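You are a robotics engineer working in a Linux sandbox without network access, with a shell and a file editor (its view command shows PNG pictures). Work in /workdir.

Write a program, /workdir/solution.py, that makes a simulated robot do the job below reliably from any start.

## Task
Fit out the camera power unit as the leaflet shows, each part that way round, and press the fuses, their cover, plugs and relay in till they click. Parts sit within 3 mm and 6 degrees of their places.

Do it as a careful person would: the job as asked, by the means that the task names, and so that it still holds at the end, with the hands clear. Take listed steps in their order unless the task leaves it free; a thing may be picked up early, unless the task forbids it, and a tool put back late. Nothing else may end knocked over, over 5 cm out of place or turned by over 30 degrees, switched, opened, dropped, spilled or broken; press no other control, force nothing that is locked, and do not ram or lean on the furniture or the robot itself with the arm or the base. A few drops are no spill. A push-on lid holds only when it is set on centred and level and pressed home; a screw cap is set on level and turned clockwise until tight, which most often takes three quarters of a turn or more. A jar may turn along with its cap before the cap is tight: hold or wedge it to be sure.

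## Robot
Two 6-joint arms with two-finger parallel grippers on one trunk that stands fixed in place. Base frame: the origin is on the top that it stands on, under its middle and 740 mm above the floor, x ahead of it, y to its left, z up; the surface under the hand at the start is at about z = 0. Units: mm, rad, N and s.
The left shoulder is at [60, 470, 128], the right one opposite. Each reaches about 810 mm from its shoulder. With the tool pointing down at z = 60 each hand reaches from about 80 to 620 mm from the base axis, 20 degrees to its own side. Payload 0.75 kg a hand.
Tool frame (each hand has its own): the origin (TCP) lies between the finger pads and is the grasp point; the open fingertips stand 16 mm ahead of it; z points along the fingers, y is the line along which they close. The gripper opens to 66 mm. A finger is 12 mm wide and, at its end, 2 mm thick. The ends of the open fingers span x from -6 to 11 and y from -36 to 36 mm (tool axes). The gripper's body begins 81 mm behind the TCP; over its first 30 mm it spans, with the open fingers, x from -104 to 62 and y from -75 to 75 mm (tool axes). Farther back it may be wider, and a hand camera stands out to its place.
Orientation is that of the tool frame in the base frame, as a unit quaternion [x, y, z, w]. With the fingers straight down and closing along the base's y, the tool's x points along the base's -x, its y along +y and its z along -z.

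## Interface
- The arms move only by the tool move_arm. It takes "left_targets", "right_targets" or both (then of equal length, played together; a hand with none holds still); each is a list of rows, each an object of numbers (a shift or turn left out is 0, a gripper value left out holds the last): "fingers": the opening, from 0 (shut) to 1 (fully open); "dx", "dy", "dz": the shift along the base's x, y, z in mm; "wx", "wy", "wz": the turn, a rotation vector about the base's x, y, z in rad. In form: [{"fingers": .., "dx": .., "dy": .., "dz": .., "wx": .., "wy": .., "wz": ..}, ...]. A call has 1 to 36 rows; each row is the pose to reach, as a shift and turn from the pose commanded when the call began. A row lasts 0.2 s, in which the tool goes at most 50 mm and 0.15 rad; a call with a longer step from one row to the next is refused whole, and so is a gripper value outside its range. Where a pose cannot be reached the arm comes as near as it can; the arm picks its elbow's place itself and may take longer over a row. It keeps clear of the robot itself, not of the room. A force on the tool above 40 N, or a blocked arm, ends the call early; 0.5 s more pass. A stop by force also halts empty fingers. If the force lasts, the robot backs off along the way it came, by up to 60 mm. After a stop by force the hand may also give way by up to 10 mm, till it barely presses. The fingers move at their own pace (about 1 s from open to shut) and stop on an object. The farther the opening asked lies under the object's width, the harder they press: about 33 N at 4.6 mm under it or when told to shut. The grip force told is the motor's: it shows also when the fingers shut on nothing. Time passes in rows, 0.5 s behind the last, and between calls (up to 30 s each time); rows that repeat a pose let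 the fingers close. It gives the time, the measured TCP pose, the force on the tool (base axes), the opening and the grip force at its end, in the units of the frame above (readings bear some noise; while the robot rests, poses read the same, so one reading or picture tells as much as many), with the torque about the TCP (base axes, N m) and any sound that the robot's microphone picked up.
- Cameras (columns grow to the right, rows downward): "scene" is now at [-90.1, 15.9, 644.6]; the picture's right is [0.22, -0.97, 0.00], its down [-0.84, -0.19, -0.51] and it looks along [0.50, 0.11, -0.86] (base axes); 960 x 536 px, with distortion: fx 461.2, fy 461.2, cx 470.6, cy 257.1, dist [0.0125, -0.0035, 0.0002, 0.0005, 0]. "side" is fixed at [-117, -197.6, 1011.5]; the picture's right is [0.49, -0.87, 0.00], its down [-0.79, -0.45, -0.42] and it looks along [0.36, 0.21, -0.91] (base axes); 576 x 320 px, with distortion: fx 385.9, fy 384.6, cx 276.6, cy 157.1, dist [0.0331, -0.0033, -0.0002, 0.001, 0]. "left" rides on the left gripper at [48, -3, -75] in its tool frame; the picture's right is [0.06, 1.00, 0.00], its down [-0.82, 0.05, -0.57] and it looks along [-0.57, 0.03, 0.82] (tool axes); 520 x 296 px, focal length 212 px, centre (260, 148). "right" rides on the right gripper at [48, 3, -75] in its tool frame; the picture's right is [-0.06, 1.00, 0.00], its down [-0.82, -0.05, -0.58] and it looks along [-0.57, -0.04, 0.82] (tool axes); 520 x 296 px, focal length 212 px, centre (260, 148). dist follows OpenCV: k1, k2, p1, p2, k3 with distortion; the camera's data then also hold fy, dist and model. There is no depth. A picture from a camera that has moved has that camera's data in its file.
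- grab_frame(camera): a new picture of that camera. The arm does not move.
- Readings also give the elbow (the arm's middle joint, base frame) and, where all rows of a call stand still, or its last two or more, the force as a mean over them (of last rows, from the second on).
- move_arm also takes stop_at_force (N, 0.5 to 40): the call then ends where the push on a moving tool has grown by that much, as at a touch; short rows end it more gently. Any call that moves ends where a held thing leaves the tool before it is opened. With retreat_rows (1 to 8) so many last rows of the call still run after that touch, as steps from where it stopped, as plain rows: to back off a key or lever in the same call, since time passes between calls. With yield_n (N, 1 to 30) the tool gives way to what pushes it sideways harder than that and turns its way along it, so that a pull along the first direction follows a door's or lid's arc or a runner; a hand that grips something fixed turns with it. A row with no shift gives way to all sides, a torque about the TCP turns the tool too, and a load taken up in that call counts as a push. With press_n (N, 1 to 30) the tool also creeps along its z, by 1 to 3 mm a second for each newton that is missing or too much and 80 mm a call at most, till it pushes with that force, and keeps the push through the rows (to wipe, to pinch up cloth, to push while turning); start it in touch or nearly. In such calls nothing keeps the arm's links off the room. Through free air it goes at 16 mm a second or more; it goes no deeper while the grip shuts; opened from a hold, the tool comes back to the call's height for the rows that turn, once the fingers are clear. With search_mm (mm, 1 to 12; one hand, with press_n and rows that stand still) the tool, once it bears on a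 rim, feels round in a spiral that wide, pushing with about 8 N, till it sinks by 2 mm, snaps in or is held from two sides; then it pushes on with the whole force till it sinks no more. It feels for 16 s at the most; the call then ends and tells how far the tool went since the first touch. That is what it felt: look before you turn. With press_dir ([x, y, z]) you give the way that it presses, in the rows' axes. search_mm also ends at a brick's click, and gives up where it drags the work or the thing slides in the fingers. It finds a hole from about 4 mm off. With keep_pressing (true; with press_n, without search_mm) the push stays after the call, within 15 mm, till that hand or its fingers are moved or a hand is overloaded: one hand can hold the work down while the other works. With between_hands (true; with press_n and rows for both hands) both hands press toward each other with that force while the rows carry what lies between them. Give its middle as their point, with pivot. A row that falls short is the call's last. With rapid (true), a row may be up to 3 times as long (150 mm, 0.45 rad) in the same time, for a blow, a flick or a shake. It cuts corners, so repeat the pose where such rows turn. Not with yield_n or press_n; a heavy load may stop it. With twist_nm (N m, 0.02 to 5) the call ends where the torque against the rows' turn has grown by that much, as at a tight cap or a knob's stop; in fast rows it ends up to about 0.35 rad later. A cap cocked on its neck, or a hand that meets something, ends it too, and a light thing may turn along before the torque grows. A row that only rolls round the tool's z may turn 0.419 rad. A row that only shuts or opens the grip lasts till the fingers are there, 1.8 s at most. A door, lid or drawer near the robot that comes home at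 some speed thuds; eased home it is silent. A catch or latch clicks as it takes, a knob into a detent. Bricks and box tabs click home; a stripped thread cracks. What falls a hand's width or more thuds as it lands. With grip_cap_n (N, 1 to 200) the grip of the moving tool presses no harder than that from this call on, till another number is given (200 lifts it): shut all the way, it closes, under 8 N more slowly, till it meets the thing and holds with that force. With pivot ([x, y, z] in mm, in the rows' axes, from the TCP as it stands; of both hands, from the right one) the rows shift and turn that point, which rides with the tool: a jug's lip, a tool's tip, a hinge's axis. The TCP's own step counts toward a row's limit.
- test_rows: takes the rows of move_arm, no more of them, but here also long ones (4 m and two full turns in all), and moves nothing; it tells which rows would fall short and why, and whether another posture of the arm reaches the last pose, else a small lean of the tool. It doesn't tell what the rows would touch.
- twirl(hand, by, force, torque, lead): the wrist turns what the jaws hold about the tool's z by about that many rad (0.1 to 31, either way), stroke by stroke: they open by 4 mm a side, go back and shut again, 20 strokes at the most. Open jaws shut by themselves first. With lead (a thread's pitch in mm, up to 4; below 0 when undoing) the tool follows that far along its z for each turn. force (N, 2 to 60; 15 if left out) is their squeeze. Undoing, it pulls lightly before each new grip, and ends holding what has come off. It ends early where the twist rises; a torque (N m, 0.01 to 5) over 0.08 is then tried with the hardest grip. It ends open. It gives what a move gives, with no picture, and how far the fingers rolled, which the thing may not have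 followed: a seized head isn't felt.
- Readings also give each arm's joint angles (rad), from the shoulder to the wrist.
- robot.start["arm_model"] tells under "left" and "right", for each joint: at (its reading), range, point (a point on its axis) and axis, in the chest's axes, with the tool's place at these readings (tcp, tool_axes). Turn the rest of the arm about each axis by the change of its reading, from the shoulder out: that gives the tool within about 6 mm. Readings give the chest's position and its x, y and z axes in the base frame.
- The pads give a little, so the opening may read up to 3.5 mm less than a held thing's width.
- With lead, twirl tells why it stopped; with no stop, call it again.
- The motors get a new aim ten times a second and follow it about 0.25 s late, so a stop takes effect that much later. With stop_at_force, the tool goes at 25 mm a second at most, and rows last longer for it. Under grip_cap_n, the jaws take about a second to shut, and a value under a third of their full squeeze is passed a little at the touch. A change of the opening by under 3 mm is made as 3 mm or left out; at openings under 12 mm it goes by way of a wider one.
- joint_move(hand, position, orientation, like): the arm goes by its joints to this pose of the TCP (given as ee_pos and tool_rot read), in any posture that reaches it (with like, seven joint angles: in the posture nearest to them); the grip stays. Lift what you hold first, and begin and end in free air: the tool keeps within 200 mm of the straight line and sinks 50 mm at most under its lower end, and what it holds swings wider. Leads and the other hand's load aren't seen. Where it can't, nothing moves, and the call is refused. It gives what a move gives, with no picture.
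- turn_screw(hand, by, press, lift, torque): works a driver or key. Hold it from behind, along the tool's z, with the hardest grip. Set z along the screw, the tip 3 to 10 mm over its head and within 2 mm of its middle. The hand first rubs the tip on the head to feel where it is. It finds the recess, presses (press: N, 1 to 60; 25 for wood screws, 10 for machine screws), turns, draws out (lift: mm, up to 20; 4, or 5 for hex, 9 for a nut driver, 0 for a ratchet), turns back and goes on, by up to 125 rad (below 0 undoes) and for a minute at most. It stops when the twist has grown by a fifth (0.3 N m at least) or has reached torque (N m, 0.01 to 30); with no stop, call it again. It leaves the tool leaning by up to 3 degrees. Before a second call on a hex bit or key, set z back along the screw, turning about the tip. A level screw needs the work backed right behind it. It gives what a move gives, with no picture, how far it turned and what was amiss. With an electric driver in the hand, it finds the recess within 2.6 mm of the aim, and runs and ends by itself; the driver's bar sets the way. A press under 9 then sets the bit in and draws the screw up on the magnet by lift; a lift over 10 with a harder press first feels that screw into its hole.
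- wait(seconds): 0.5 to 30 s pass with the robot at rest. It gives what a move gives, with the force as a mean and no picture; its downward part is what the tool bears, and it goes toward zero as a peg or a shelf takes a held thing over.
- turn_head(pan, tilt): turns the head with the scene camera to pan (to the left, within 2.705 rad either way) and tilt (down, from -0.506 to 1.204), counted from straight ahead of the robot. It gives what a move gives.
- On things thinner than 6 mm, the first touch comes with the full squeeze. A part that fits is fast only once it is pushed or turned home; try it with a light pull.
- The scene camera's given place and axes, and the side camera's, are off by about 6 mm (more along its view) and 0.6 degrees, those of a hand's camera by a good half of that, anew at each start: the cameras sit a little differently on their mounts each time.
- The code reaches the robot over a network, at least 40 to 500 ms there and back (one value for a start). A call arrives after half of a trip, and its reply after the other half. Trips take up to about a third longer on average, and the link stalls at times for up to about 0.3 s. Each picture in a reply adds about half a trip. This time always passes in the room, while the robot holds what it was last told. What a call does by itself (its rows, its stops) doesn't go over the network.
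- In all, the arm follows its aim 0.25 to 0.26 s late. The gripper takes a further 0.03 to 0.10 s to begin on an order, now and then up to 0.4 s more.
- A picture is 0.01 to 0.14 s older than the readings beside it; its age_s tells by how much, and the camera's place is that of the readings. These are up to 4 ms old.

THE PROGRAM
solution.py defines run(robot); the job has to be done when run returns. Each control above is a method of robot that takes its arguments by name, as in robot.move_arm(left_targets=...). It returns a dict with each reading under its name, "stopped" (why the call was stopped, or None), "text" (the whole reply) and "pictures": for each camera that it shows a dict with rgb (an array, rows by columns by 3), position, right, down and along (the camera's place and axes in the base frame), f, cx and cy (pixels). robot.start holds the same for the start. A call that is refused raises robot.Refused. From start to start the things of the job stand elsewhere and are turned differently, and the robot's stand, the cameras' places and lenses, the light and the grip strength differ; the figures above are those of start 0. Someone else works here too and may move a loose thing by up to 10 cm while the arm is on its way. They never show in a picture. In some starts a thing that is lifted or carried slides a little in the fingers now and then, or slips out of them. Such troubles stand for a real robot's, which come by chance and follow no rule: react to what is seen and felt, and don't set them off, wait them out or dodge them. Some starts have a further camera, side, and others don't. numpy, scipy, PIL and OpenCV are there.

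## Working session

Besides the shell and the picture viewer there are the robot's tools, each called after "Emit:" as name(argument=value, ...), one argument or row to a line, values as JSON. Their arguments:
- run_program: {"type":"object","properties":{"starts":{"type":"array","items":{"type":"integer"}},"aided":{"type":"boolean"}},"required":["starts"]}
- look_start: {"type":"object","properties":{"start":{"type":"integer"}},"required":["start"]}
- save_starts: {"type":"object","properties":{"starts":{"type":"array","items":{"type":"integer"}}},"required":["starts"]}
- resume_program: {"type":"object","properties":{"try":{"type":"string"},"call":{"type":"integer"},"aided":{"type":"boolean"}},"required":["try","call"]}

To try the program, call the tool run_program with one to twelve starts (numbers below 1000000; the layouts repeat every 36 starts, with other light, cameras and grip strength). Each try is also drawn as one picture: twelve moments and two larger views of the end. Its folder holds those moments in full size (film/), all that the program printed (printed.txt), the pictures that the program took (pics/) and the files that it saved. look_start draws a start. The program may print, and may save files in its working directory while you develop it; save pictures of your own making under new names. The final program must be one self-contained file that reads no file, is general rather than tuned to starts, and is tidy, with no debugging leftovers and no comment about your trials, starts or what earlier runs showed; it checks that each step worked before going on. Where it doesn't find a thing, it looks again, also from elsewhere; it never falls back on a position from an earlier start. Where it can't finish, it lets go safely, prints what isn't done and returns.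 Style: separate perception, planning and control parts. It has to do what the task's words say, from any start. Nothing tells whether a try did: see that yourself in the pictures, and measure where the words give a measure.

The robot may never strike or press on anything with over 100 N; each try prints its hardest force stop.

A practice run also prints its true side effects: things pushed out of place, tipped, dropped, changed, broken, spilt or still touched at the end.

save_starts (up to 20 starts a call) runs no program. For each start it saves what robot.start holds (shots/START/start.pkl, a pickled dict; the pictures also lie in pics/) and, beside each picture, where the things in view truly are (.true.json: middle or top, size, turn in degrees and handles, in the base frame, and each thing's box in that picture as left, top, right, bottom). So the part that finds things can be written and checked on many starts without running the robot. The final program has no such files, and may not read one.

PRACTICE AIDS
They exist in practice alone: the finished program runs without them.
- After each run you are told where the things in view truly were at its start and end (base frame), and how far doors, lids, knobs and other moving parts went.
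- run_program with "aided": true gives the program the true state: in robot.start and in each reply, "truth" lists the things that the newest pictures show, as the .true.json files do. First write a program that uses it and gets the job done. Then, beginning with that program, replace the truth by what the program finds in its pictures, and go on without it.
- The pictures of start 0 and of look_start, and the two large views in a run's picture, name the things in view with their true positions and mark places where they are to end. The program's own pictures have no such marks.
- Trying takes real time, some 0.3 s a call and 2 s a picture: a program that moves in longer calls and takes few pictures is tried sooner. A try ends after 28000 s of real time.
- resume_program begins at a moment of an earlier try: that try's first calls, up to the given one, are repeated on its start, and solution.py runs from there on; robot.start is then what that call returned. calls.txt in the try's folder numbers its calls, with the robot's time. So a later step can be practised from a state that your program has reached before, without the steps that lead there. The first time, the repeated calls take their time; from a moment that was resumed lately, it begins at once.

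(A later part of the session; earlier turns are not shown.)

```bash
cd /workdir && cat src/10_geometry.py src/20_kinematics.py src/30_shapes.py
```

```text
"""Fits out the camera power unit: supply, battery, fuses, fuse cover, plugs and relay.

The file is made of five parts: geometry and models, perception, planning, control, and the job.
Lengths are in mm and angles in rad; a pose is a 4 x 4 matrix, in the base frame unless said otherwise.
"""
from dataclasses import dataclass, field

import cv2
import numpy as np
from scipy.optimize import least_squares
from scipy.spatial.transform import Rotation

cv2.setNumThreads(1)
DEG = np.pi / 180


# ======================================================================================
# Geometry and models
# ======================================================================================

def make_pose(position=(0, 0, 0), rotation=None):
    pose = np.eye(4)
    pose[:3, 3] = position
    if rotation is not None:
        pose[:3, :3] = rotation
    return pose


def shift(x=0.0, y=0.0, z=0.0):
    return make_pose((x, y, z))


def turn(axis, angle):
    """The turn about axis 0, 1 or 2, as a pose."""
    pose, (i, j) = np.eye(4), ((axis + 1) % 3, (axis + 2) % 3)
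    pose[i, i] = pose[j, j] = np.cos(angle)
    pose[j, i] = np.sin(angle)
    pose[i, j] = -pose[j, i]
    return pose


def inverse(pose):
    return make_pose(-pose[:3, :3].T @ pose[:3, 3], pose[:3, :3].T)


def apply(pose, points):
    return np.asarray(points, float) @ pose[:3, :3].T + pose[:3, 3]


def moved(pose, step):
    """The pose after a shift and a turn about its own origin, both in base axes."""
    return make_pose(pose[:3, 3] + step[:3], cv2.Rodrigues(np.array(step[3:], float))[0] @ pose[:3, :3])


def step_between(start, end):
    """The step with which `moved` takes start to end."""
    return np.r_[end[:3, 3] - start[:3, 3], Rotation.from_matrix(end[:3, :3] @ start[:3, :3].T).as_rotvec()]


def heading(vector):
    return np.arctan2(vector[1], vector[0])


def unit(vector):
    return vector / np.maximum(np.linalg.norm(vector, axis=-1, keepdims=True), 1e-9)


def skew(v):
    return np.array([[0, -v[2], v[1]], [v[2], 0, -v[0]], [-v[1], v[0], 0]])


def belief(shifts, turns, axes=np.eye(3)):
    """The information matrix of a pose that is known to these deviations along and about the axes."""
    frame = np.kron(np.eye(2), axes)
    return frame @ np.diag(1 / np.r_[np.ones(3) * shifts, np.ones(3) * turns] ** 2) @ frame.T


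def eased(rows):
    return (1 - np.cos(np.linspace(0, np.pi, rows + 1)[1:])) / 2


DOWN = turn(1, np.pi)


JOINT_LIMITS = np.array([[-3.05, 3.05], [-1.8, 1.22], [0.035, 3.1], [-3.05, 3.05], [-1.83, 2.19], [-3.05, 3.05]])
UPPER_ARM, FOREARM, HAND = np.array([59.55, 0.0, 300.0]), 300.0, 199.74
FLANGE = turn(1, np.pi / 2)
FULL_GAP = 66.0


class Kinematics:
    """One arm: where its motors say the tool is, and where the tool truly is once the errors are known.

    The errors are six joint offsets, the give of four joints under gravity, a step of the
    tool on the wrist and a step of the arm's foot.
    """

    ERROR_SIZES = np.r_[0.03, 0.03, 0.03, 0.06, 0.05, 0.06, 0.001, 0.002, 0.008, 0.008,
                        1.0, 1.0, 1.5, 0.006, 0.006, 0.006, 1.0, 1.0, 1.0, 0.002, 0.002, 0.002]
    USUAL_ERRORS = np.r_[np.zeros(6), 0.0, -0.002, -0.007, -0.005, np.zeros(12)]

    def __init__(self, side):
        self.sign = -1 if side == "left" else 1
        self.foot = shift(60.0, -470.0 * self.sign, 127.9)
        along, right = unit(np.array([-0.575, -0.0342 * self.sign, 0.8175])), np.array([-0.06 * self.sign, 0.998, 0.0])
        right = unit(right - along * (right @ along))
        self.read_mount = make_pose((48.0, 2.8 * self.sign, -74.9 + 0.6 * (self.sign > 0)),
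                                    np.c_[right, np.cross(along, right), along])
        self.mount = self.read_mount
        self.errors = self.USUAL_ERRORS

    def frames(self, q):
        """The poses of the six joints and of the tool."""
        steps = (turn(2, self.sign * q[0]), turn(1, q[1]), shift(*UPPER_ARM) @ turn(1, q[2] - np.pi / 2),
                 shift(FOREARM) @ turn(0, self.sign * q[3]), turn(1, q[4]), turn(0, self.sign * q[5]),
                 shift(HAND) @ FLANGE)
        frames = [self.foot @ steps[0]]
        for step in steps[1:]:
            frames.append(frames[-1] @ step)
        return frames

    def read_pose(self, q):
        return self.frames(q)[-1]

    def jacobian(self, q):
        frames = np.array(self.frames(q))
        axes = frames[range(6), :3, (2, 1, 1, 0, 1, 0)] * np.array([self.sign, 1, 1, self.sign, 1, self.sign])[:, None]
        return np.c_[np.cross(axes, frames[6, :3, 3] - frames[:6, :3, 3]), axes].T

    def read_joints(self, pose):
        """The joint angles, elbow up and wrist bent down, at which this pose is read; None out of reach."""
        wrist = pose[:3, 3] - HAND * pose[:3, 2] - self.foot[:3, 3]
        reach, upper, crook = np.linalg.norm(wrist), np.linalg.norm(UPPER_ARM), np.arctan2(UPPER_ARM[0], UPPER_ARM[2])
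        if not 20 < reach < upper + FOREARM:
            return None
        shoulder = np.arccos(wrist[2] / reach) - crook
        shoulder -= np.arccos((upper ** 2 + reach ** 2 - FOREARM ** 2) / (2 * upper * reach))
        elbow = np.pi + crook - np.arccos((upper ** 2 + FOREARM ** 2 - reach ** 2) / (2 * upper * FOREARM))
        hand = (turn(2, heading(wrist)) @ turn(1, shoulder + elbow - np.pi / 2)).T @ pose @ FLANGE.T
        return np.array([self.sign * heading(wrist), shoulder, elbow, self.sign * np.arctan2(hand[1, 0], -hand[2, 0]),
                         np.arccos(np.clip(hand[0, 0], -1, 1)), self.sign * np.arctan2(hand[0, 1], hand[0, 2])])

    @staticmethod
    def weight_torques(q):
        """About what gravity puts on each joint, in N m."""
        slope = q[1] + q[2] - np.pi / 2
        to_elbow, to_wrist = 0.3 * np.sin(q[1]) + 0.06 * np.cos(q[1]), 0.3 * np.cos(slope)
        hand = 0.79 * (np.cos(slope) * np.cos(q[4]) - np.sin(slope) * np.cos(q[3]) * np.sin(q[4]))
        roll = -0.79 * np.cos(slope) * np.sin(q[3]) * np.sin(q[4])
        pitch = 0.79 * (np.cos(slope) * np.cos(q[3]) * np.cos(q[4]) - np.sin(slope) * np.sin(q[4]))
        return np.array([0.0, 23.3 * to_elbow + 13.7 * to_wrist + hand, 13.7 * to_wrist + hand, roll, pitch, 0.0])

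    def _joint_errors(self, q, errors):
        return errors[:6] + np.r_[0, errors[6:10], 0] * self.weight_torques(q)

    def true_pose(self, q, errors=None):
        errors = self.errors if errors is None else errors
        arm = inverse(self.foot) @ self.read_pose(q + self._joint_errors(q, errors))
        return moved(self.foot, errors[16:]) @ arm @ moved(np.eye(4), errors[10:16])

    def true_joints(self, pose):
        """The joint readings at which the tool truly has this pose; None out of reach."""
        arm = inverse(moved(self.foot, self.errors[16:])) @ pose @ inverse(moved(np.eye(4), self.errors[10:16]))
        q = self.read_joints(self.foot @ arm)
        if q is None:
            return None
        return q - self._joint_errors(q - self._joint_errors(q, self.errors), self.errors)


TABLE, WHITE, STEEL, BLACK = (185, 185, 185), (235, 235, 232), (190, 188, 178), (62, 62, 64)
GREEN, ORANGE, BLUE, RED = (70, 180, 85), (235, 120, 35), (50, 100, 205), (215, 45, 45)
WOOD, BOARD_GREEN = (215, 160, 105), (45, 125, 65)
FUSE_COLOURS = {"purple": (140, 70, 195), "pink": (235, 120, 165), "orange": (235, 140, 50), "red": RED}
OPPONENT = np.array([[0.2, 0.2, 0.2], [0.7, -0.7, 0.0], [0.4, 0.4, -0.8]])


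class Shape:
    """A thing as a set of coloured boxes, with points spread along the boxes' edges."""

    def __init__(self, boxes, spacing=3.0):
        self.low, self.high, colours = (np.array(column, float) for column in zip(*boxes))
        self.colours = colours @ OPPONENT.T
        self.bounds = np.array([self.low.min(0), self.high.max(0)])
        self.centre, self.size = self.bounds.mean(0), self.bounds[1] - self.bounds[0]
        self.corners = self.bounds[np.indices((2, 2, 2)).reshape(3, -1).T, range(3)]
        points, tangents = [], []
        for low, high in zip(self.low, self.high):
            size = high - low
            for axis in np.flatnonzero(size > 0.8 * spacing):
                spare = min(1.0, size[axis] / 4)
                count = max(1, round((size[axis] - 2) / (spacing * (1 + size[axis] / 40))))
                length, (i, j) = (size[axis] - 2 * spare) / count, ((axis + 1) % 3, (axis + 2) % 3)
                for u in {high[i], low[i] if size[i] > 0.3 else high[i]}:
                    for v in {high[j], low[j] if size[j] > 0.3 else high[j]}:
                        line = np.empty((count, 3))
                        line[:, i], line[:, j], line[:, axis] = u, v, low[axis] + spare + (np.arange(count) + 0.5) * length
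                        points.append(line)
                        tangents.append(np.tile(np.eye(3)[axis] * length / 2, (count, 1)))
        self.points, self.tangents = np.vstack(points), np.vstack(tangents)

    def cast(self, origin, rays):
        """For each ray: how far it gets, the box that it meets and the axis of that face."""
        slopes = (1 / np.where(abs(rays) < 1e-9, 1e-9, rays)).astype("f4").T[:, :, None]
        first = slopes * (self.low - origin).astype("f4").T[:, None]
        second = slopes * (self.high - origin).astype("f4").T[:, None]
        entries = np.minimum(first, second)
        depth = entries.max(0)
        depth[(depth > np.maximum(first, second).min(0)) | (depth < 0)] = np.inf
        each, nearest = np.arange(len(rays)), depth.argmin(1)
        return depth[each, nearest], nearest, entries[:, each, nearest].argmax(0)

    def distances(self, points):
        beyond = np.maximum(self.low - points[:, None], points[:, None] - self.high)
        return (np.linalg.norm(np.maximum(beyond, 0), axis=2) + np.minimum(beyond.max(2), 0)).min(1)


def resting(shape, rotation):
    """The pose of a thing that rests on the table over the origin, turned like this."""
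    pose = rotation @ shift(*-shape.centre)
    return shift(z=-apply(pose, shape.corners)[:, 2].min()) @ pose


def box(x, y, size_x, size_y, bottom, top, colour):
    return [((x - size_x / 2, y - size_y / 2, bottom), (x + size_x / 2, y + size_y / 2, top), colour)]


def pocket(x, y, size_x, size_y, wall, bottom, floor, top, colour):
    boxes = box(x, y, size_x, size_y, bottom, floor, np.multiply(colour, 0.85))
    for side in (-0.5, 0.5):
        boxes += box(x + side * (size_x + wall), y, wall, size_y + 2 * wall, bottom, top, colour)
        boxes += box(x, y + side * (size_y + wall), size_x, wall, bottom, top, colour)
    return boxes


CHANNELS = (91.0, 57.0, 23.0, -11.0)


def chassis_shape():
    board = 10.5
    boxes = pocket(0, 0, 194, 244, 3, 0, 5.6, 18, (222, 220, 210)) + box(-41, 0, 97.6, 229.6, 9, board, BOARD_GREEN)
    boxes += pocket(56.1, 60, 52.7, 99.6, 4.1, 5, 6.3, 16, BLACK) + pocket(56.1, -60, 43.6, 97.4, 4.1, 5, 6.3, 16, BLACK)
    boxes += pocket(-30, -76, 28.7, 28.7, 3.5, board, 14.1, 22.4, BLACK)
    boxes += box(-28, 40, 3, 126, board, 22.6, BLACK) + box(-4, 40, 3, 126, board, 22.6, BLACK)
    boxes += box(-16, 40, 21, 124, board, 12.6, (35, 35, 35))
    ends = [103.0] + [y + side for y in CHANNELS for side in (3.1, -3.1)] + [-23.0]
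    for left, right in zip(ends[::2], ends[1::2]):
        boxes += box(-16, (left + right) / 2, 21, left - right, board, 22.6, BLACK)
    for y, colour in zip(CHANNELS, FUSE_COLOURS.values()):
        boxes += box(-42, y, 12.9, 22.9, board, board + 0.1, colour)
        boxes += pocket(-66, y, 9.8, 15.1, 2.6, board, 12.6, 20.6, (95, 195, 105))
    return Shape(boxes, 3.6)


def stand_shape():
    boxes = box(0, 0, 110, 160, 0, 6, WOOD)
    return Shape(boxes + box(-22, 0, 27, 150, 6, 15, (135, 137, 140)) + box(30, 0, 17, 150, 6, 15, (135, 137, 140)))


def fuse_shape(colour):
    boxes = box(0, 0, 5, 19, 6.5, 19, colour) + box(0, 0, 5.1, 3.4, 11.9, 17.5, np.add(colour, WHITE) / 2)
    for side in (-1, 1):
        boxes += box(0, 4.6 * side, 0.8, 5, 0, 6.5, STEEL) + box(0, 7.1 * side, 1.8, 2.3, 19, 19.1, STEEL)
    return Shape(boxes, 2.0)


def plug_shape():
    boxes = box(0, 0, 12, 15.5, 8.3, 22.2, GREEN) + box(0, 0, 9, 13.7, 0, 8.3, GREEN)
    for y in (-3.9, 3.9):
        boxes += box(0, y, 4.6, 5, 22.2, 22.3, (30, 30, 30))
        boxes += box(-4, y, 2.5, 4.6, 22.2, 23, ORANGE) + box(4, y, 2.5, 4.6, 22.2, 23, ORANGE)
    return Shape(boxes, 2.0)


def relay_shape():
    boxes = box(0, 0, 28, 28, 0, 36, BLUE) + box(0, 0, 28.1, 28.1, 12.3, 13.1, (15, 20, 40))
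    return Shape(boxes + box(0, 0, 12.6, 12.6, 36, 36.1, WHITE), 2.5)


def supply_shape(fine):
    boxes = box(-7.3, 0, 84, 51.4, 0, 33.4, WHITE) + box(42, 0, 15, 51.4, 0, 15, WHITE) + box(42.5, 0, 12, 42, 15, 25.5, ORANGE)
    if not fine:
        return Shape(boxes + box(-7.3, 0, 75, 43, 33.4, 33.5, (175, 175, 172)))
    for row, column in np.ndindex(8, 14):
        boxes += box(-43.3 + 5.32 * column + 2.7 * (row % 2), 19.9 - 5.68 * row, 3.1, 3.1, 33.4, 33.5, (50, 50, 50))
    return Shape(boxes)


def battery_shape():
    boxes = box(0, 0, 97, 43, 0, 52, BLACK) + box(0, -21.5, 80, 0.2, 10, 42, WHITE)
    for y, colour in ((-12, RED), (12, BLUE)):
        boxes += box(39.5, y, 12.5, 14, 52, 52.2, colour)
    return Shape(boxes)


def cover_shape():
    return Shape(box(0, 0, 133, 34, 0, 28, (125, 150, 170)))


CHASSIS, STAND = chassis_shape(), stand_shape()
LEAFLET = Shape(box(60, 0, 120, 420, 0, 282, WHITE))
LEAFLET_LEAN = turn(1, 20 * DEG)
KIT_BOARD = Shape(box(0, 0, 160, 170, 0, 8, WOOD) + box(0, 0, 140, 150, 8, 30, (120, 100, 80)))



@dataclass(eq=False)
class Kind:
    """A kind of part. It stands on z = 0 of its own frame, and the first box of its shape is what is gripped."""
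    name: str
    shape: Shape
    ways_round: int
    grip_depth: float
    rim: float
    entry: float
    click_force: float = 0.0
    marker: int = 0

    @property
    def small(self):
        return self.shape.size.max() < 50


@dataclass(eq=False)
class Thing:
    shape: Shape
    pose: np.ndarray = None
    doubt: float = 0.0


@dataclass(eq=False)
class Part(Thing):
    kind: Kind = None
    seat: np.ndarray = None
    seated: bool = False
    done: bool = False


def parts_in_order():
    """The leaflet's steps: each part with its seat in the chassis.

    A kind's rim is how far above its seat a part first meets the chassis, and its entry how far
    above its seat it may be let go.
    """
    def part(kind, x, y, z, degrees):
        return Part(kind.shape, kind=kind, seat=shift(x, y, z) @ turn(2, degrees * DEG))

    plug = Kind("plug", plug_shape(), 2, 10.5, 8.0, 4.0, 25.0)
    fuses = [Kind(f"{name} fuse", fuse_shape(colour), 2, 7.0, 10.0, 2.0, 25.0) for name, colour in FUSE_COLOURS.items()]
    return [part(Kind("supply", supply_shape(False), 1, 18.0, 10.0, 0.0, marker=2), 56.1, 60, 6, 90),
            part(Kind("battery", battery_shape(), 1, 22.0, 10.0, 0.0), 56.1, -60, 6, -90),
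            *(part(fuse, -16, y, 12.6, 90) for fuse, y in zip(fuses, CHANNELS)),
            part(Kind("fuse cover", cover_shape(), 2, 14.0, 12.1, 4.0, 25.0), -16, 40, 10.5, 90),
            *(part(plug, -66, y, 12.6, 0) for y in CHANNELS),
            part(Kind("relay", relay_shape(), 4, 18.0, 8.3, 4.0, 25.0), -30, -76, 14.1, 0)]
```

```bash
cd /workdir && cat src/40_vision.py src/42_hand.py src/44_parts.py
```

```text
# ======================================================================================
# Perception
# ======================================================================================

class Picture:
    """A picture without distortion, as brightness and two colour differences that are zero on the table."""

    def __init__(self, colours, focal, centre, pose, hidden=None):
        self.colours, self.focal, self.centre, self.pose = colours, focal, centre, pose
        self.hidden = np.zeros(colours.shape[:2], bool) if hidden is None else hidden

    @classmethod
    def develop(cls, shot):
        rgb, centre = np.asarray(shot["rgb"], "f4"), np.array([shot["cx"], shot["cy"]]) - 0.5
        if shot.get("dist") is not None:
            lens = np.array([[shot["f"], 0, centre[0]], [0, shot.get("fy", shot["f"]), centre[1]], [0, 0, 1]])
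            pinhole = np.array([[shot["f"], 0, centre[0]], [0, shot["f"], centre[1]], [0, 0, 1]])
            rgb = cv2.undistort(rgb, lens, np.array(shot["dist"], float), None, pinhole)
        pixels = rgb[::3, ::3].reshape(-1, 3)
        grey = (pixels.min(1) > 0.72 * pixels.max(1)) & (pixels.min(1) > 90) & (pixels.max(1) < 252)
        if grey.sum() > 200:
            pixels = pixels[grey]
            pixels = pixels[pixels.sum(1) >= np.median(pixels.sum(1))]
            tint = np.median(pixels / pixels.mean(1, keepdims=True), axis=0)
            rgb = np.minimum(rgb / tint, 255 / tint.max())
        axes = Rotation.from_matrix(np.c_[shot["right"], shot["down"], shot["along"]]).as_matrix()
        return cls((rgb @ OPPONENT.T).astype("f4"), shot["f"], centre, make_pose(shot["position"], axes))

    def project(self, points):
        """The pixels and depths of points."""
        local = (np.asarray(points, float) - self.pose[:3, 3]) @ self.pose[:3, :3]
        return local[..., :2] / np.maximum(local[..., 2:], 1) * self.focal + self.centre, local[..., 2]

    def rays(self, pixels):
        slopes = (np.asarray(pixels, float) - self.centre) / self.focal
        return slopes @ self.pose[:3, :2].T + self.pose[:3, 2]

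    def point_at(self, pixels, height):
        """Where the rays of these pixels come down to a height."""
        rays = self.rays(pixels)
        return self.pose[:3, 3] + rays * (height - self.pose[2, 3]) / np.minimum(rays[..., 2:], -1e-3)

    def shows(self, points, margin=3):
        pixels, depth = self.project(points)
        limit = np.array(self.hidden.shape[::-1]) - 1
        inside = (depth > 20) & np.all((pixels >= margin) & (pixels <= limit - margin), axis=-1)
        pixels = np.clip(np.round(pixels), 0, limit).astype(int)
        return inside & ~self.hidden[pixels[..., 1], pixels[..., 0]]

    def sample(self, pixels, image=None):
        image = self.colours if image is None else image
        if not len(pixels):
            return np.zeros(pixels.shape[:-1] + image.shape[2:])
        values = cv2.remap(image, pixels.reshape(len(pixels), -1, 2).astype("f4"), None, cv2.INTER_LINEAR,
                           borderMode=cv2.BORDER_REPLICATE)
        return values.reshape(pixels.shape[:-1] + image.shape[2:])

    def crop(self, pixel, half, zoom):
        """The square of 2 * half + 1 pixels round a pixel, after zooming; what is hidden looks like table."""
        offsets = np.arange(-half, half + 1) / zoom
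        grid = pixel + np.stack(np.meshgrid(offsets, offsets), -1)
        source = cv2.GaussianBlur(self.colours, (0, 0), 0.45 / zoom) if zoom < 0.8 else self.colours
        colours = self.sample(grid, source)
        hidden = self.sample(grid, np.pad(self.hidden[1:-1, 1:-1], 1, constant_values=True).astype("f4")) > 0.5
        if not hidden.all():
            colours[hidden] = np.percentile(colours[~hidden, 0], 60), 0, 0
        return Picture(colours, self.focal * zoom, (self.centre - pixel) * zoom + half, self.pose, hidden)

    def without(self, things):
        """The same picture with these things hidden."""
        mask = np.zeros(self.hidden.shape, "u1")
        for thing in things:
            pixels, depth = self.project(apply(thing.pose, thing.shape.corners))
            if depth.min() > 5:
                cv2.fillConvexPoly(mask, cv2.convexHull(np.round(pixels).astype("i4")), 1)
        return Picture(self.colours, self.focal, self.centre, self.pose, self.hidden | (cv2.dilate(mask, np.ones((7, 7))) > 0))

    def render(self, shape, pose, pixels):
        """The depths and colours that a thing on the table would give these pixels."""
        depth, hit, face = shape.cast(apply(inverse(pose), self.pose[:3, 3]), self.rays(pixels) @ pose[:3, :3])
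        colours = shape.colours[hit] * (0.42 + 0.58 * abs(pose[2, face]))[:, None]
        colours[np.isinf(depth)] = OPPONENT @ TABLE
        return depth, colours

    def slopes(self, pose, points, normals):
        """How far the points' pixels go along the normals, for each part of a step of the thing's pose."""
        pixels, depth = self.project(points)
        sideways = np.c_[normals * self.focal, -np.sum(normals * (pixels - self.centre), 1)] / depth[:, None]
        sideways = sideways @ self.pose[:3, :3].T
        return np.c_[sideways, np.cross(points - pose[:3, 3], sideways)]


def match_looks(picture, shape, poses, reach, width=44):
    """Draws the thing at each pose and slides it by up to reach over the picture; gives (likeness, pose) for each."""
    pixel, depth = picture.project(np.mean([apply(pose, shape.centre) for pose in poses], axis=0))
    scale = picture.focal / max(depth, 50)
    zoom = min(2.0, width / (np.linalg.norm(shape.size) * scale))
    slide = int(reach * scale * zoom) + 2
    view = picture.crop(pixel, width + slide, zoom)
    found = []
    for pose in poses:
        corners = view.project(apply(pose, shape.corners))[0]
        low = np.clip(corners.min(0) - 3, slide, 2 * width + slide - 4).astype(int)
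        high = np.clip(corners.max(0) + 5, low + 4, 2 * width + slide + 1).astype(int)
        grid = np.stack(np.meshgrid(np.arange(low[0], high[0]), np.arange(low[1], high[1])), -1)
        depth, colours = view.render(shape, pose, grid.reshape(-1, 2))
        drawing = cv2.GaussianBlur(colours.reshape(grid.shape[:2] + (3,)).astype("f4"), (0, 0), 0.6 * max(1, zoom))
        outline = cv2.dilate(np.isfinite(depth).reshape(grid.shape[:2]).astype("f4"), np.ones((7, 7)))
        window = view.colours[low[1] - slide:high[1] + slide, low[0] - slide:high[0] + slide]
        scores = cv2.matchTemplate(window, drawing, cv2.TM_CCOEFF_NORMED, mask=outline)
        _, score, _, best = cv2.minMaxLoc(np.nan_to_num(scores, nan=-1, posinf=-1, neginf=-1))
        centre = apply(pose, shape.centre)
        pixel, depth = view.project(centre)
        ray = view.rays(pixel + best - slide)
        level = ray[2] < -0.35 * np.linalg.norm(ray)
        there = view.point_at(pixel + best - slide, centre[2]) if level else view.pose[:3, 3] + ray * depth
        found.append((score, shift(*(there - centre)) @ pose))
    return found


@dataclass
class Edges:
    """Points of a thing's edges in one picture, the way across each, and the change of colour that way."""
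    points: np.ndarray
    normals: np.ndarray
    tangents: np.ndarray
    contrasts: np.ndarray

    def only(self, chosen):
        return Edges(self.points[chosen], self.normals[chosen], self.tangents[chosen], self.contrasts[chosen])


def visible_edges(picture, shape, pose):
    """The edge points that the picture can show, with their pixels and what the drawing has across each."""
    points = apply(pose, shape.points)
    keep = np.flatnonzero(picture.shows(points))
    pixels, depth = picture.project(points[keep])
    tangents = picture.project(points[keep] + shape.tangents[keep] @ pose[:3, :3].T)[0] - pixels
    front = (picture.render(shape, pose, pixels)[0] > depth - 0.5) & (np.linalg.norm(tangents, axis=1) > 0.4)
    pixels, tangents = pixels[front], tangents[front]
    normals = unit(tangents[:, ::-1] * [1, -1])
    drawn = [picture.render(shape, pose, pixels + normals * gap) for gap in (-1.8, -0.25, 0.25, 1.8)]
    return Edges(shape.points[keep[front]], normals, tangents, drawn[2][1] - drawn[1][1]), pixels, *zip(*drawn)


def lone(colours):
    """Where the drawing has a clear edge with no other close beside it."""
    before, contrast, after = np.linalg.norm(np.diff(colours, axis=0), axis=2)
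    return (contrast > 9) & (np.maximum(before, after) < 0.35 * contrast)


def drawn_edges(picture, shape, pose):
    """The edges with the contrasts that the thing has on the table."""
    edges, _, _, colours = visible_edges(picture, shape, pose)
    return edges.only(lone(colours))


def edges_in_clutter(picture, shape, pose):
    """The edges with the contrasts that the thing has against what the picture shows behind it."""
    edges, pixels, depths, colours = visible_edges(picture, shape, pose)
    for depth, colour, gap in zip(depths, colours, (-3, -3, 3, 3)):
        colour[np.isinf(depth)] = picture.sample(pixels + edges.normals * gap)[np.isinf(depth)]
    edges.contrasts = colours[2] - colours[1]
    return edges.only(lone(colours))


def edges_as_seen(picture, shape, pose):
    """All edges, each with the contrast that the picture has there: glare and bare metal turn any other round."""
    edges, pixels, depths, colours = visible_edges(picture, shape, pose)
    for depth, colour in zip(depths, colours):
        colour[np.isinf(depth)] = 300, 0, 0
    edges.contrasts = picture.sample(pixels + 1.2 * edges.normals) - picture.sample(pixels - 1.2 * edges.normals)
    return edges.only(lone(colours))


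def find_edges(picture, pixels, edges, reach):
    """Looks across each expected edge: where the picture's own edge is, and how strong."""
    offsets = np.arange(-reach - 1.5, reach + 1.51, 0.5)
    across = offsets[:, None, None] * edges.normals[:, None, None]
    along = np.linspace(-0.9, 0.9, 5)[:, None] * edges.tangents[:, None, None]
    profile = np.einsum("noac,nc->no", picture.sample(pixels[:, None, None] + across + along), unit(edges.contrasts)) / 5
    rise = (profile[:, 4:] - profile[:, :-4] + profile[:, 3:-1] - profile[:, 1:-3]) / 3
    peaks = (rise[:, 1:-1] > rise[:, :-2]) & (rise[:, 1:-1] >= rise[:, 2:])
    enough = 0.5 * np.linalg.norm(edges.contrasts, axis=1, keepdims=True)
    scores = np.where(peaks, np.minimum(rise[:, 1:-1], enough) * np.exp(-1.4 * (offsets[3:-3] / reach) ** 2), -1)
    each, best = np.arange(len(pixels)), scores.argmax(1)
    before, peak, after = (rise[each, best + i] for i in range(3))
    offset = offsets[3:-3][best] + np.clip(0.25 * (before - after) / np.minimum(before - 2 * peak + after, -1e-6), -0.5, 0.5)
    return pixels + edges.normals * offset[:, None], np.where(scores.max(1) > 0, peak, 0)


@dataclass
class Fit:
    pose: np.ndarray
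    information: np.ndarray = field(default_factory=lambda: np.zeros((6, 6)))
    share: float = 0.0
    count: int = 0


def fit_edges(pictures, shape, pose, prior, reaches=(4, 3, 2, 2), expect=drawn_edges, anchor=None):
    """Moves the thing till its edges lie on those of the pictures; share tells how many of them then do."""
    start, fit = pose if anchor is None else anchor, Fit(pose)
    for reach in reaches:
        seen = []
        for picture in pictures:
            edges = expect(picture, shape, pose)
            if len(edges.points):
                seen.append((picture, edges, *find_edges(picture, picture.project(apply(pose, edges.points))[0], edges, reach)))
        if not seen:
            return Fit(pose)
        strength = np.concatenate([entry[3] for entry in seen])
        for _ in range(4):
            misses, slopes = [], []
            for picture, edges, pixels, _ in seen:
                points = apply(pose, edges.points)
                misses.append(np.sum((pixels - picture.project(points)[0]) * edges.normals, 1))
                slopes.append(picture.slopes(pose, points, edges.normals))
            misses, slopes = np.concatenate(misses), np.vstack(slopes)
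            weights = 4 * strength ** 2 / (strength ** 2 + 36) / (1 + (misses / (0.35 * reach)) ** 2) ** 2
            information = slopes.T @ (slopes * weights[:, None])
            pose = moved(pose, np.linalg.solve(information + prior,
                                               slopes.T @ (weights * misses) - prior @ step_between(start, pose)))
        agree = (abs(misses) < 0.8) & (strength > 3)
        fit = Fit(pose, information, float(agree.mean()), int(agree.sum()))
    return fit


def slide_edges(picture, shape, pose, reach, rolls=(0.0,)):
    """The pose after the slide and roll of the whole picture, by up to reach pixels, that suits the edges best."""
    edges = drawn_edges(picture, shape, pose)
    if len(edges.points) < 10:
        return pose
    pixels, depth = picture.project(apply(pose, edges.points))
    smooth, steps = cv2.GaussianBlur(picture.colours, (0, 0), 1.8), np.arange(-reach, reach + 1, 3.0)
    slides, enough = np.stack(np.meshgrid(steps, steps), -1).reshape(-1, 2), 0.3 * np.linalg.norm(edges.contrasts, axis=1) + 7
    options = []
    for roll in rolls:
        rolled = picture.centre + (pixels - picture.centre) @ turn(2, roll)[:2, :2].T
        ahead, behind = (picture.sample((rolled + gap * edges.normals)[:, None] + slides, smooth) for gap in (2, -2))
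        scores = np.tanh(np.einsum("nsc,nc->ns", ahead - behind, unit(edges.contrasts)) / enough[:, None]).sum(0)
        options.append((scores.max(), roll, *slides[scores.argmax()]))
    _, roll, right, down = max(options)
    step = shift(*np.multiply((right, down), np.median(depth) / picture.focal)) @ turn(2, roll)
    return picture.pose @ step @ inverse(picture.pose) @ pose



def edge_evidence(picture, shape, pose):
    """For each of the thing's edge points, how clearly the picture has an edge that runs that way there: -1 to 1."""
    edges = edges_as_seen(picture, shape, pose)
    along = unit(edges.tangents)[:, None]
    pixels = picture.project(apply(pose, edges.points))[0][:, None] + np.array([[-0.7], [0.0], [0.7]]) * edges.tangents[:, None]
    across, beside = (np.sum((picture.sample(pixels + 0.8 * way) - picture.sample(pixels - 0.8 * way)) ** 2, axis=2).mean(1)
                      for way in (edges.normals[:, None], along))
    return (across - beside) / (across + beside + 60)

FINGER_OUTLINE = np.array([[-18.0, 4.6, -30.0], [-1.4, -0.05, 15.0], [8.6, 0.2, 15.8], [15.3, 17.6, -20.0]])
FINGER_BULK = (np.array([[-27.0, 7.0, -55.0], [18.0, 24.0, -36.0], [22.0, 5.0, -36.0], [20.0, 30.0, -55.0]]),
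               np.array([[x, y, z] for x, z in ((23.0, -38.0), (30.0, -52.0), (-27.0, -55.0), (10.0, -70.0)) for y in (7, 36)]))


def both_fingers(points, gap):
    return [(points + [0, gap / 2, 0]) * [1, side, 1] for side in (-1, 1)]


def finger_edges(picture, gap, pose):
    points, tangents, sides = [], [], []
    for side, outline in zip((-1, 1), both_fingers(FINGER_OUTLINE, gap)):
        for start, end, shares in zip(outline, outline[1:], (np.linspace(0.1, 0.93, 14), np.linspace(0.25, 0.75, 6),
                                                              np.linspace(0.06, 0.9, 14))):
            points += [start + (end - start) * share for share in shares]
            tangents += [unit(end - start)] * len(shares)
            sides += [side] * len(shares)
    points = np.array(points)
    tangents = picture.project(apply(pose, points + tangents))[0] - picture.project(apply(pose, points))[0]
    normals = unit(tangents[:, ::-1] * [1, -1]) * np.array(sides)[:, None]
    return Edges(points, normals, tangents, np.tile([90.0, 0, 0], (len(points), 1)))


def find_mount(pictures, gap, read_mount):
    """Where the camera sits on the tool, from the open fingers, which stand still while all else blurs away."""
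    still = Picture(np.mean([picture.colours for picture in pictures], axis=0), pictures[0].focal, pictures[0].centre, read_mount)
    steps = np.mgrid[-14:15, -10:11, -12:13:3].reshape(3, -1).T @ read_mount[:3, :3].T
    edges = finger_edges(still, gap, np.eye(4))
    pixels = still.project(edges.points + steps[:, None])[0]
    rise = still.sample(pixels + 3 * edges.normals)[..., 0] - still.sample(pixels - 3 * edges.normals)[..., 0]
    start = shift(*steps[np.tanh(rise / 25).sum(1).argmax()])
    fit = fit_edges([still], gap, start, belief(6, 0.006), (8, 5, 3, 3), expect=finger_edges)
    return inverse(fit.pose) @ read_mount if fit.share > 0.6 else read_mount


def finger_mask(picture, mount, gap):
    mask = np.zeros(picture.hidden.shape, "u1")
    own = Picture(picture.colours, picture.focal, picture.centre, mount)
    for piece in (np.r_[FINGER_OUTLINE, FINGER_BULK[0]], FINGER_BULK[1]):
        for points in both_fingers(piece, gap):
            cv2.fillConvexPoly(mask, cv2.convexHull(np.round(own.project(points)[0]).astype("i4")), 1)
    return cv2.dilate(mask, np.ones((5, 5))) > 0


def solve_errors(kinematics, sightings, chassis):
    """The arm's errors and the chassis' pose that explain (joints, chassis from the camera, its spread) best."""
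    def misses(unknown):
        errors, place = kinematics.USUAL_ERRORS + unknown[3:] * kinematics.ERROR_SIZES, place_of(unknown)
        return np.array([weigh @ step_between(place, kinematics.true_pose(q, errors) @ kinematics.mount @ seen)
                         for q, seen, weigh in sightings])

    def place_of(unknown):
        return moved(chassis, np.r_[unknown[:2] * 12, 0, 0, 0, unknown[2] * 0.03])

    def robust(unknown):
        each = misses(unknown)
        sizes = np.sum(each ** 2, axis=1, keepdims=True) + 1e-9
        return np.r_[(each * np.sqrt(20 * np.log1p(sizes / 20) / sizes)).ravel(), unknown]

    start = np.r_[np.zeros(3), (kinematics.errors - kinematics.USUAL_ERRORS) / kinematics.ERROR_SIZES]
    start = least_squares(lambda unknown: np.r_[misses(unknown).ravel(), unknown], start, method="lm", max_nfev=80).x
    best = least_squares(robust, start, method="lm", max_nfev=160).x
    return kinematics.USUAL_ERRORS + best[3:] * kinematics.ERROR_SIZES, place_of(best), np.linalg.norm(misses(best), axis=1)


def sighting(picture, fit):
    """The chassis from the camera, and the weights of a miss: the fit's own spread and that of the arm."""
    lever = np.eye(6)
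    lever[:3, 3:] = -skew(fit.pose[:3, 3] - picture.pose[:3, 3])
    spread = 3 * np.linalg.inv(fit.information + belief(30, 0.2)) + lever @ np.linalg.inv(belief(0.3, 0.0015)) @ lever.T
    return inverse(picture.pose) @ fit.pose, np.linalg.cholesky(np.linalg.inv(spread)).T


def calibrate(kinematics, shots, gap, chassis):
    """Finds the camera's mount and the arm's errors from (joints, picture) pairs; gives the chassis' pose or None."""
    kinematics.mount = find_mount([picture for _, picture in shots], gap, kinematics.read_mount)
    kept = []
    for reach, rolls in ((42, np.linspace(-0.12, 0.12, 9)), (9, (0.0,)), (0, (0.0,))):
        sightings = []
        for q, picture in shots:
            picture.pose = kinematics.true_pose(q) @ kinematics.mount
            picture.hidden = finger_mask(picture, kinematics.mount, gap)
            start = slide_edges(picture, CHASSIS, chassis, reach, rolls)
            fit = fit_edges([picture], CHASSIS, start, belief(15, 0.08), (9, 6, 4, 3, 2, 2) if reach > 9 else (4, 3, 2, 2))
            if fit.share > 0.6 and fit.count > 80:
                sightings.append((q, *sighting(picture, fit)))
            trace("  view", reach, round(fit.share, 2), fit.count)  #dev
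        if not sightings:
            return None
        kinematics.errors, chassis, misses = solve_errors(kinematics, sightings, chassis)
        kept = misses[misses < 6]
        trace("calibration", reach, misses.round(1))  #dev
        if len(kept) == len(shots):
            break
    return chassis if len(kept) >= 3 else None



def resting_poses(kind, degrees, every_way=True):
    """Poses over the origin in which a part may rest, so many degrees apart."""
    sides = [(turn(1, np.pi / 2), 360)] if kind.small else [(np.eye(4), 360 // kind.ways_round)]
    if every_way and kind.small and kind.shape.size.min() > 8:
        sides += [(np.eye(4), 360 // kind.ways_round), (DOWN, 360 // kind.ways_round)]
        sides += [(turn(0, np.pi / 2), 360)] * (kind.ways_round < 4)
    return [resting(kind.shape, turn(2, yaw * DEG) @ side) for side, span in sides for yaw in range(0, span, degrees)]


def crossing(pictures, points):
    """Where the cameras' lines of sight to these points come closest to each other."""
    normal, wanted = np.eye(3) * 1e-3, np.mean(points, axis=0) * 1e-3
    for picture, point in zip(pictures, points):
        ray = unit(point - picture.pose[:3, 3])
        normal, wanted = normal + np.eye(3) - np.outer(ray, ray), wanted + point - ray * (ray @ point)
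    return np.linalg.solve(normal, wanted)


def likeness(picture, shape, pose):
    """How well the fine detail round a thing agrees with its drawing, from -1 to 1."""
    pixel, depth = picture.project(apply(pose, shape.centre))
    span = np.linalg.norm(shape.size) * picture.focal / max(depth, 50)
    zoom = min(2.0, 110 / span)
    view = picture.crop(pixel, int(0.6 * span * zoom) + 6, zoom)
    size = len(view.hidden)
    depth, drawing = view.render(shape, pose, np.indices((size, size))[::-1].reshape(2, -1).T)
    mask = (cv2.dilate(np.isfinite(depth).reshape(size, size).astype("u1"), np.ones((7, 7))) > 0)
    mask &= cv2.dilate(view.hidden.astype("u1"), np.ones((5, 5))) == 0
    drawing = cv2.GaussianBlur(drawing.reshape(size, size, 3).astype("f4"), (0, 0), 0.6 * max(1, zoom))
    seen, drawn = (np.tanh((image - cv2.GaussianBlur(image, (0, 0), 3.5))[mask] / 14).ravel() for image in (view.colours, drawing))
    return float(seen @ drawn / (np.linalg.norm(seen) * np.linalg.norm(drawn) + 1e-6))


def recognise(pictures, kind, point, reach):
    """Finds a part near a point in pictures from several sides; gives (likeness, fit) for its likeliest poses."""
    shape, guesses = kind.shape, resting_poses(kind, 15 if kind.small else 8)
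    guesses = [shift(point[0], point[1], max(0.0, point[2] - apply(guesses[0], shape.centre)[2])) @ guess for guess in guesses]
    matches = list(zip(*(match_looks(picture, shape, guesses, reach) for picture in pictures)))
    starts = []
    for match in sorted(matches, key=lambda match: -sum(score for score, _ in match)):
        centres = [apply(pose, shape.centre) for _, pose in match]
        pose = shift(*(crossing(pictures, centres) - centres[0])) @ match[0][1]
        if all(np.linalg.norm(step_between(other, pose)[3:]) > 0.5 for other in starts):
            starts.append(pose)
        if len(starts) == 4:
            break
    prior = belief(5, [0.12, 0.12, 0.2] if kind.small else [0.01, 0.01, 0.1])
    fits = [fit_edges(pictures, shape, start, prior, (5, 4, 3, 2, 2)) for start in starts]
    best = max(fits, key=lambda fit: sum(likeness(picture, shape, fit.pose) for picture in pictures))
    about = int(abs(best.pose[2, :3]).argmax())
    flipped = best.pose @ shift(*shape.centre) @ turn(about, np.pi) @ shift(*-shape.centre)
    fits.append(fit_edges(pictures, shape, flipped, prior, (4, 3, 2, 2)))
    return sorted(((np.mean([likeness(picture, shape, fit.pose) for picture in pictures]), fit) for fit in fits),
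                  key=lambda option: -option[0])


def fit_held(picture, tool, shape, grip):
    """Where a held part is: it lies flat on the pads, and may have slid or swung between them."""
    prior = belief([2.5, 0.4, 2.5], [0.01, 0.06, 0.01], tool[:3, :3])
    return fit_edges([picture], shape, tool @ inverse(grip), prior, (5, 4, 3, 2, 2), cluttered=True)
```

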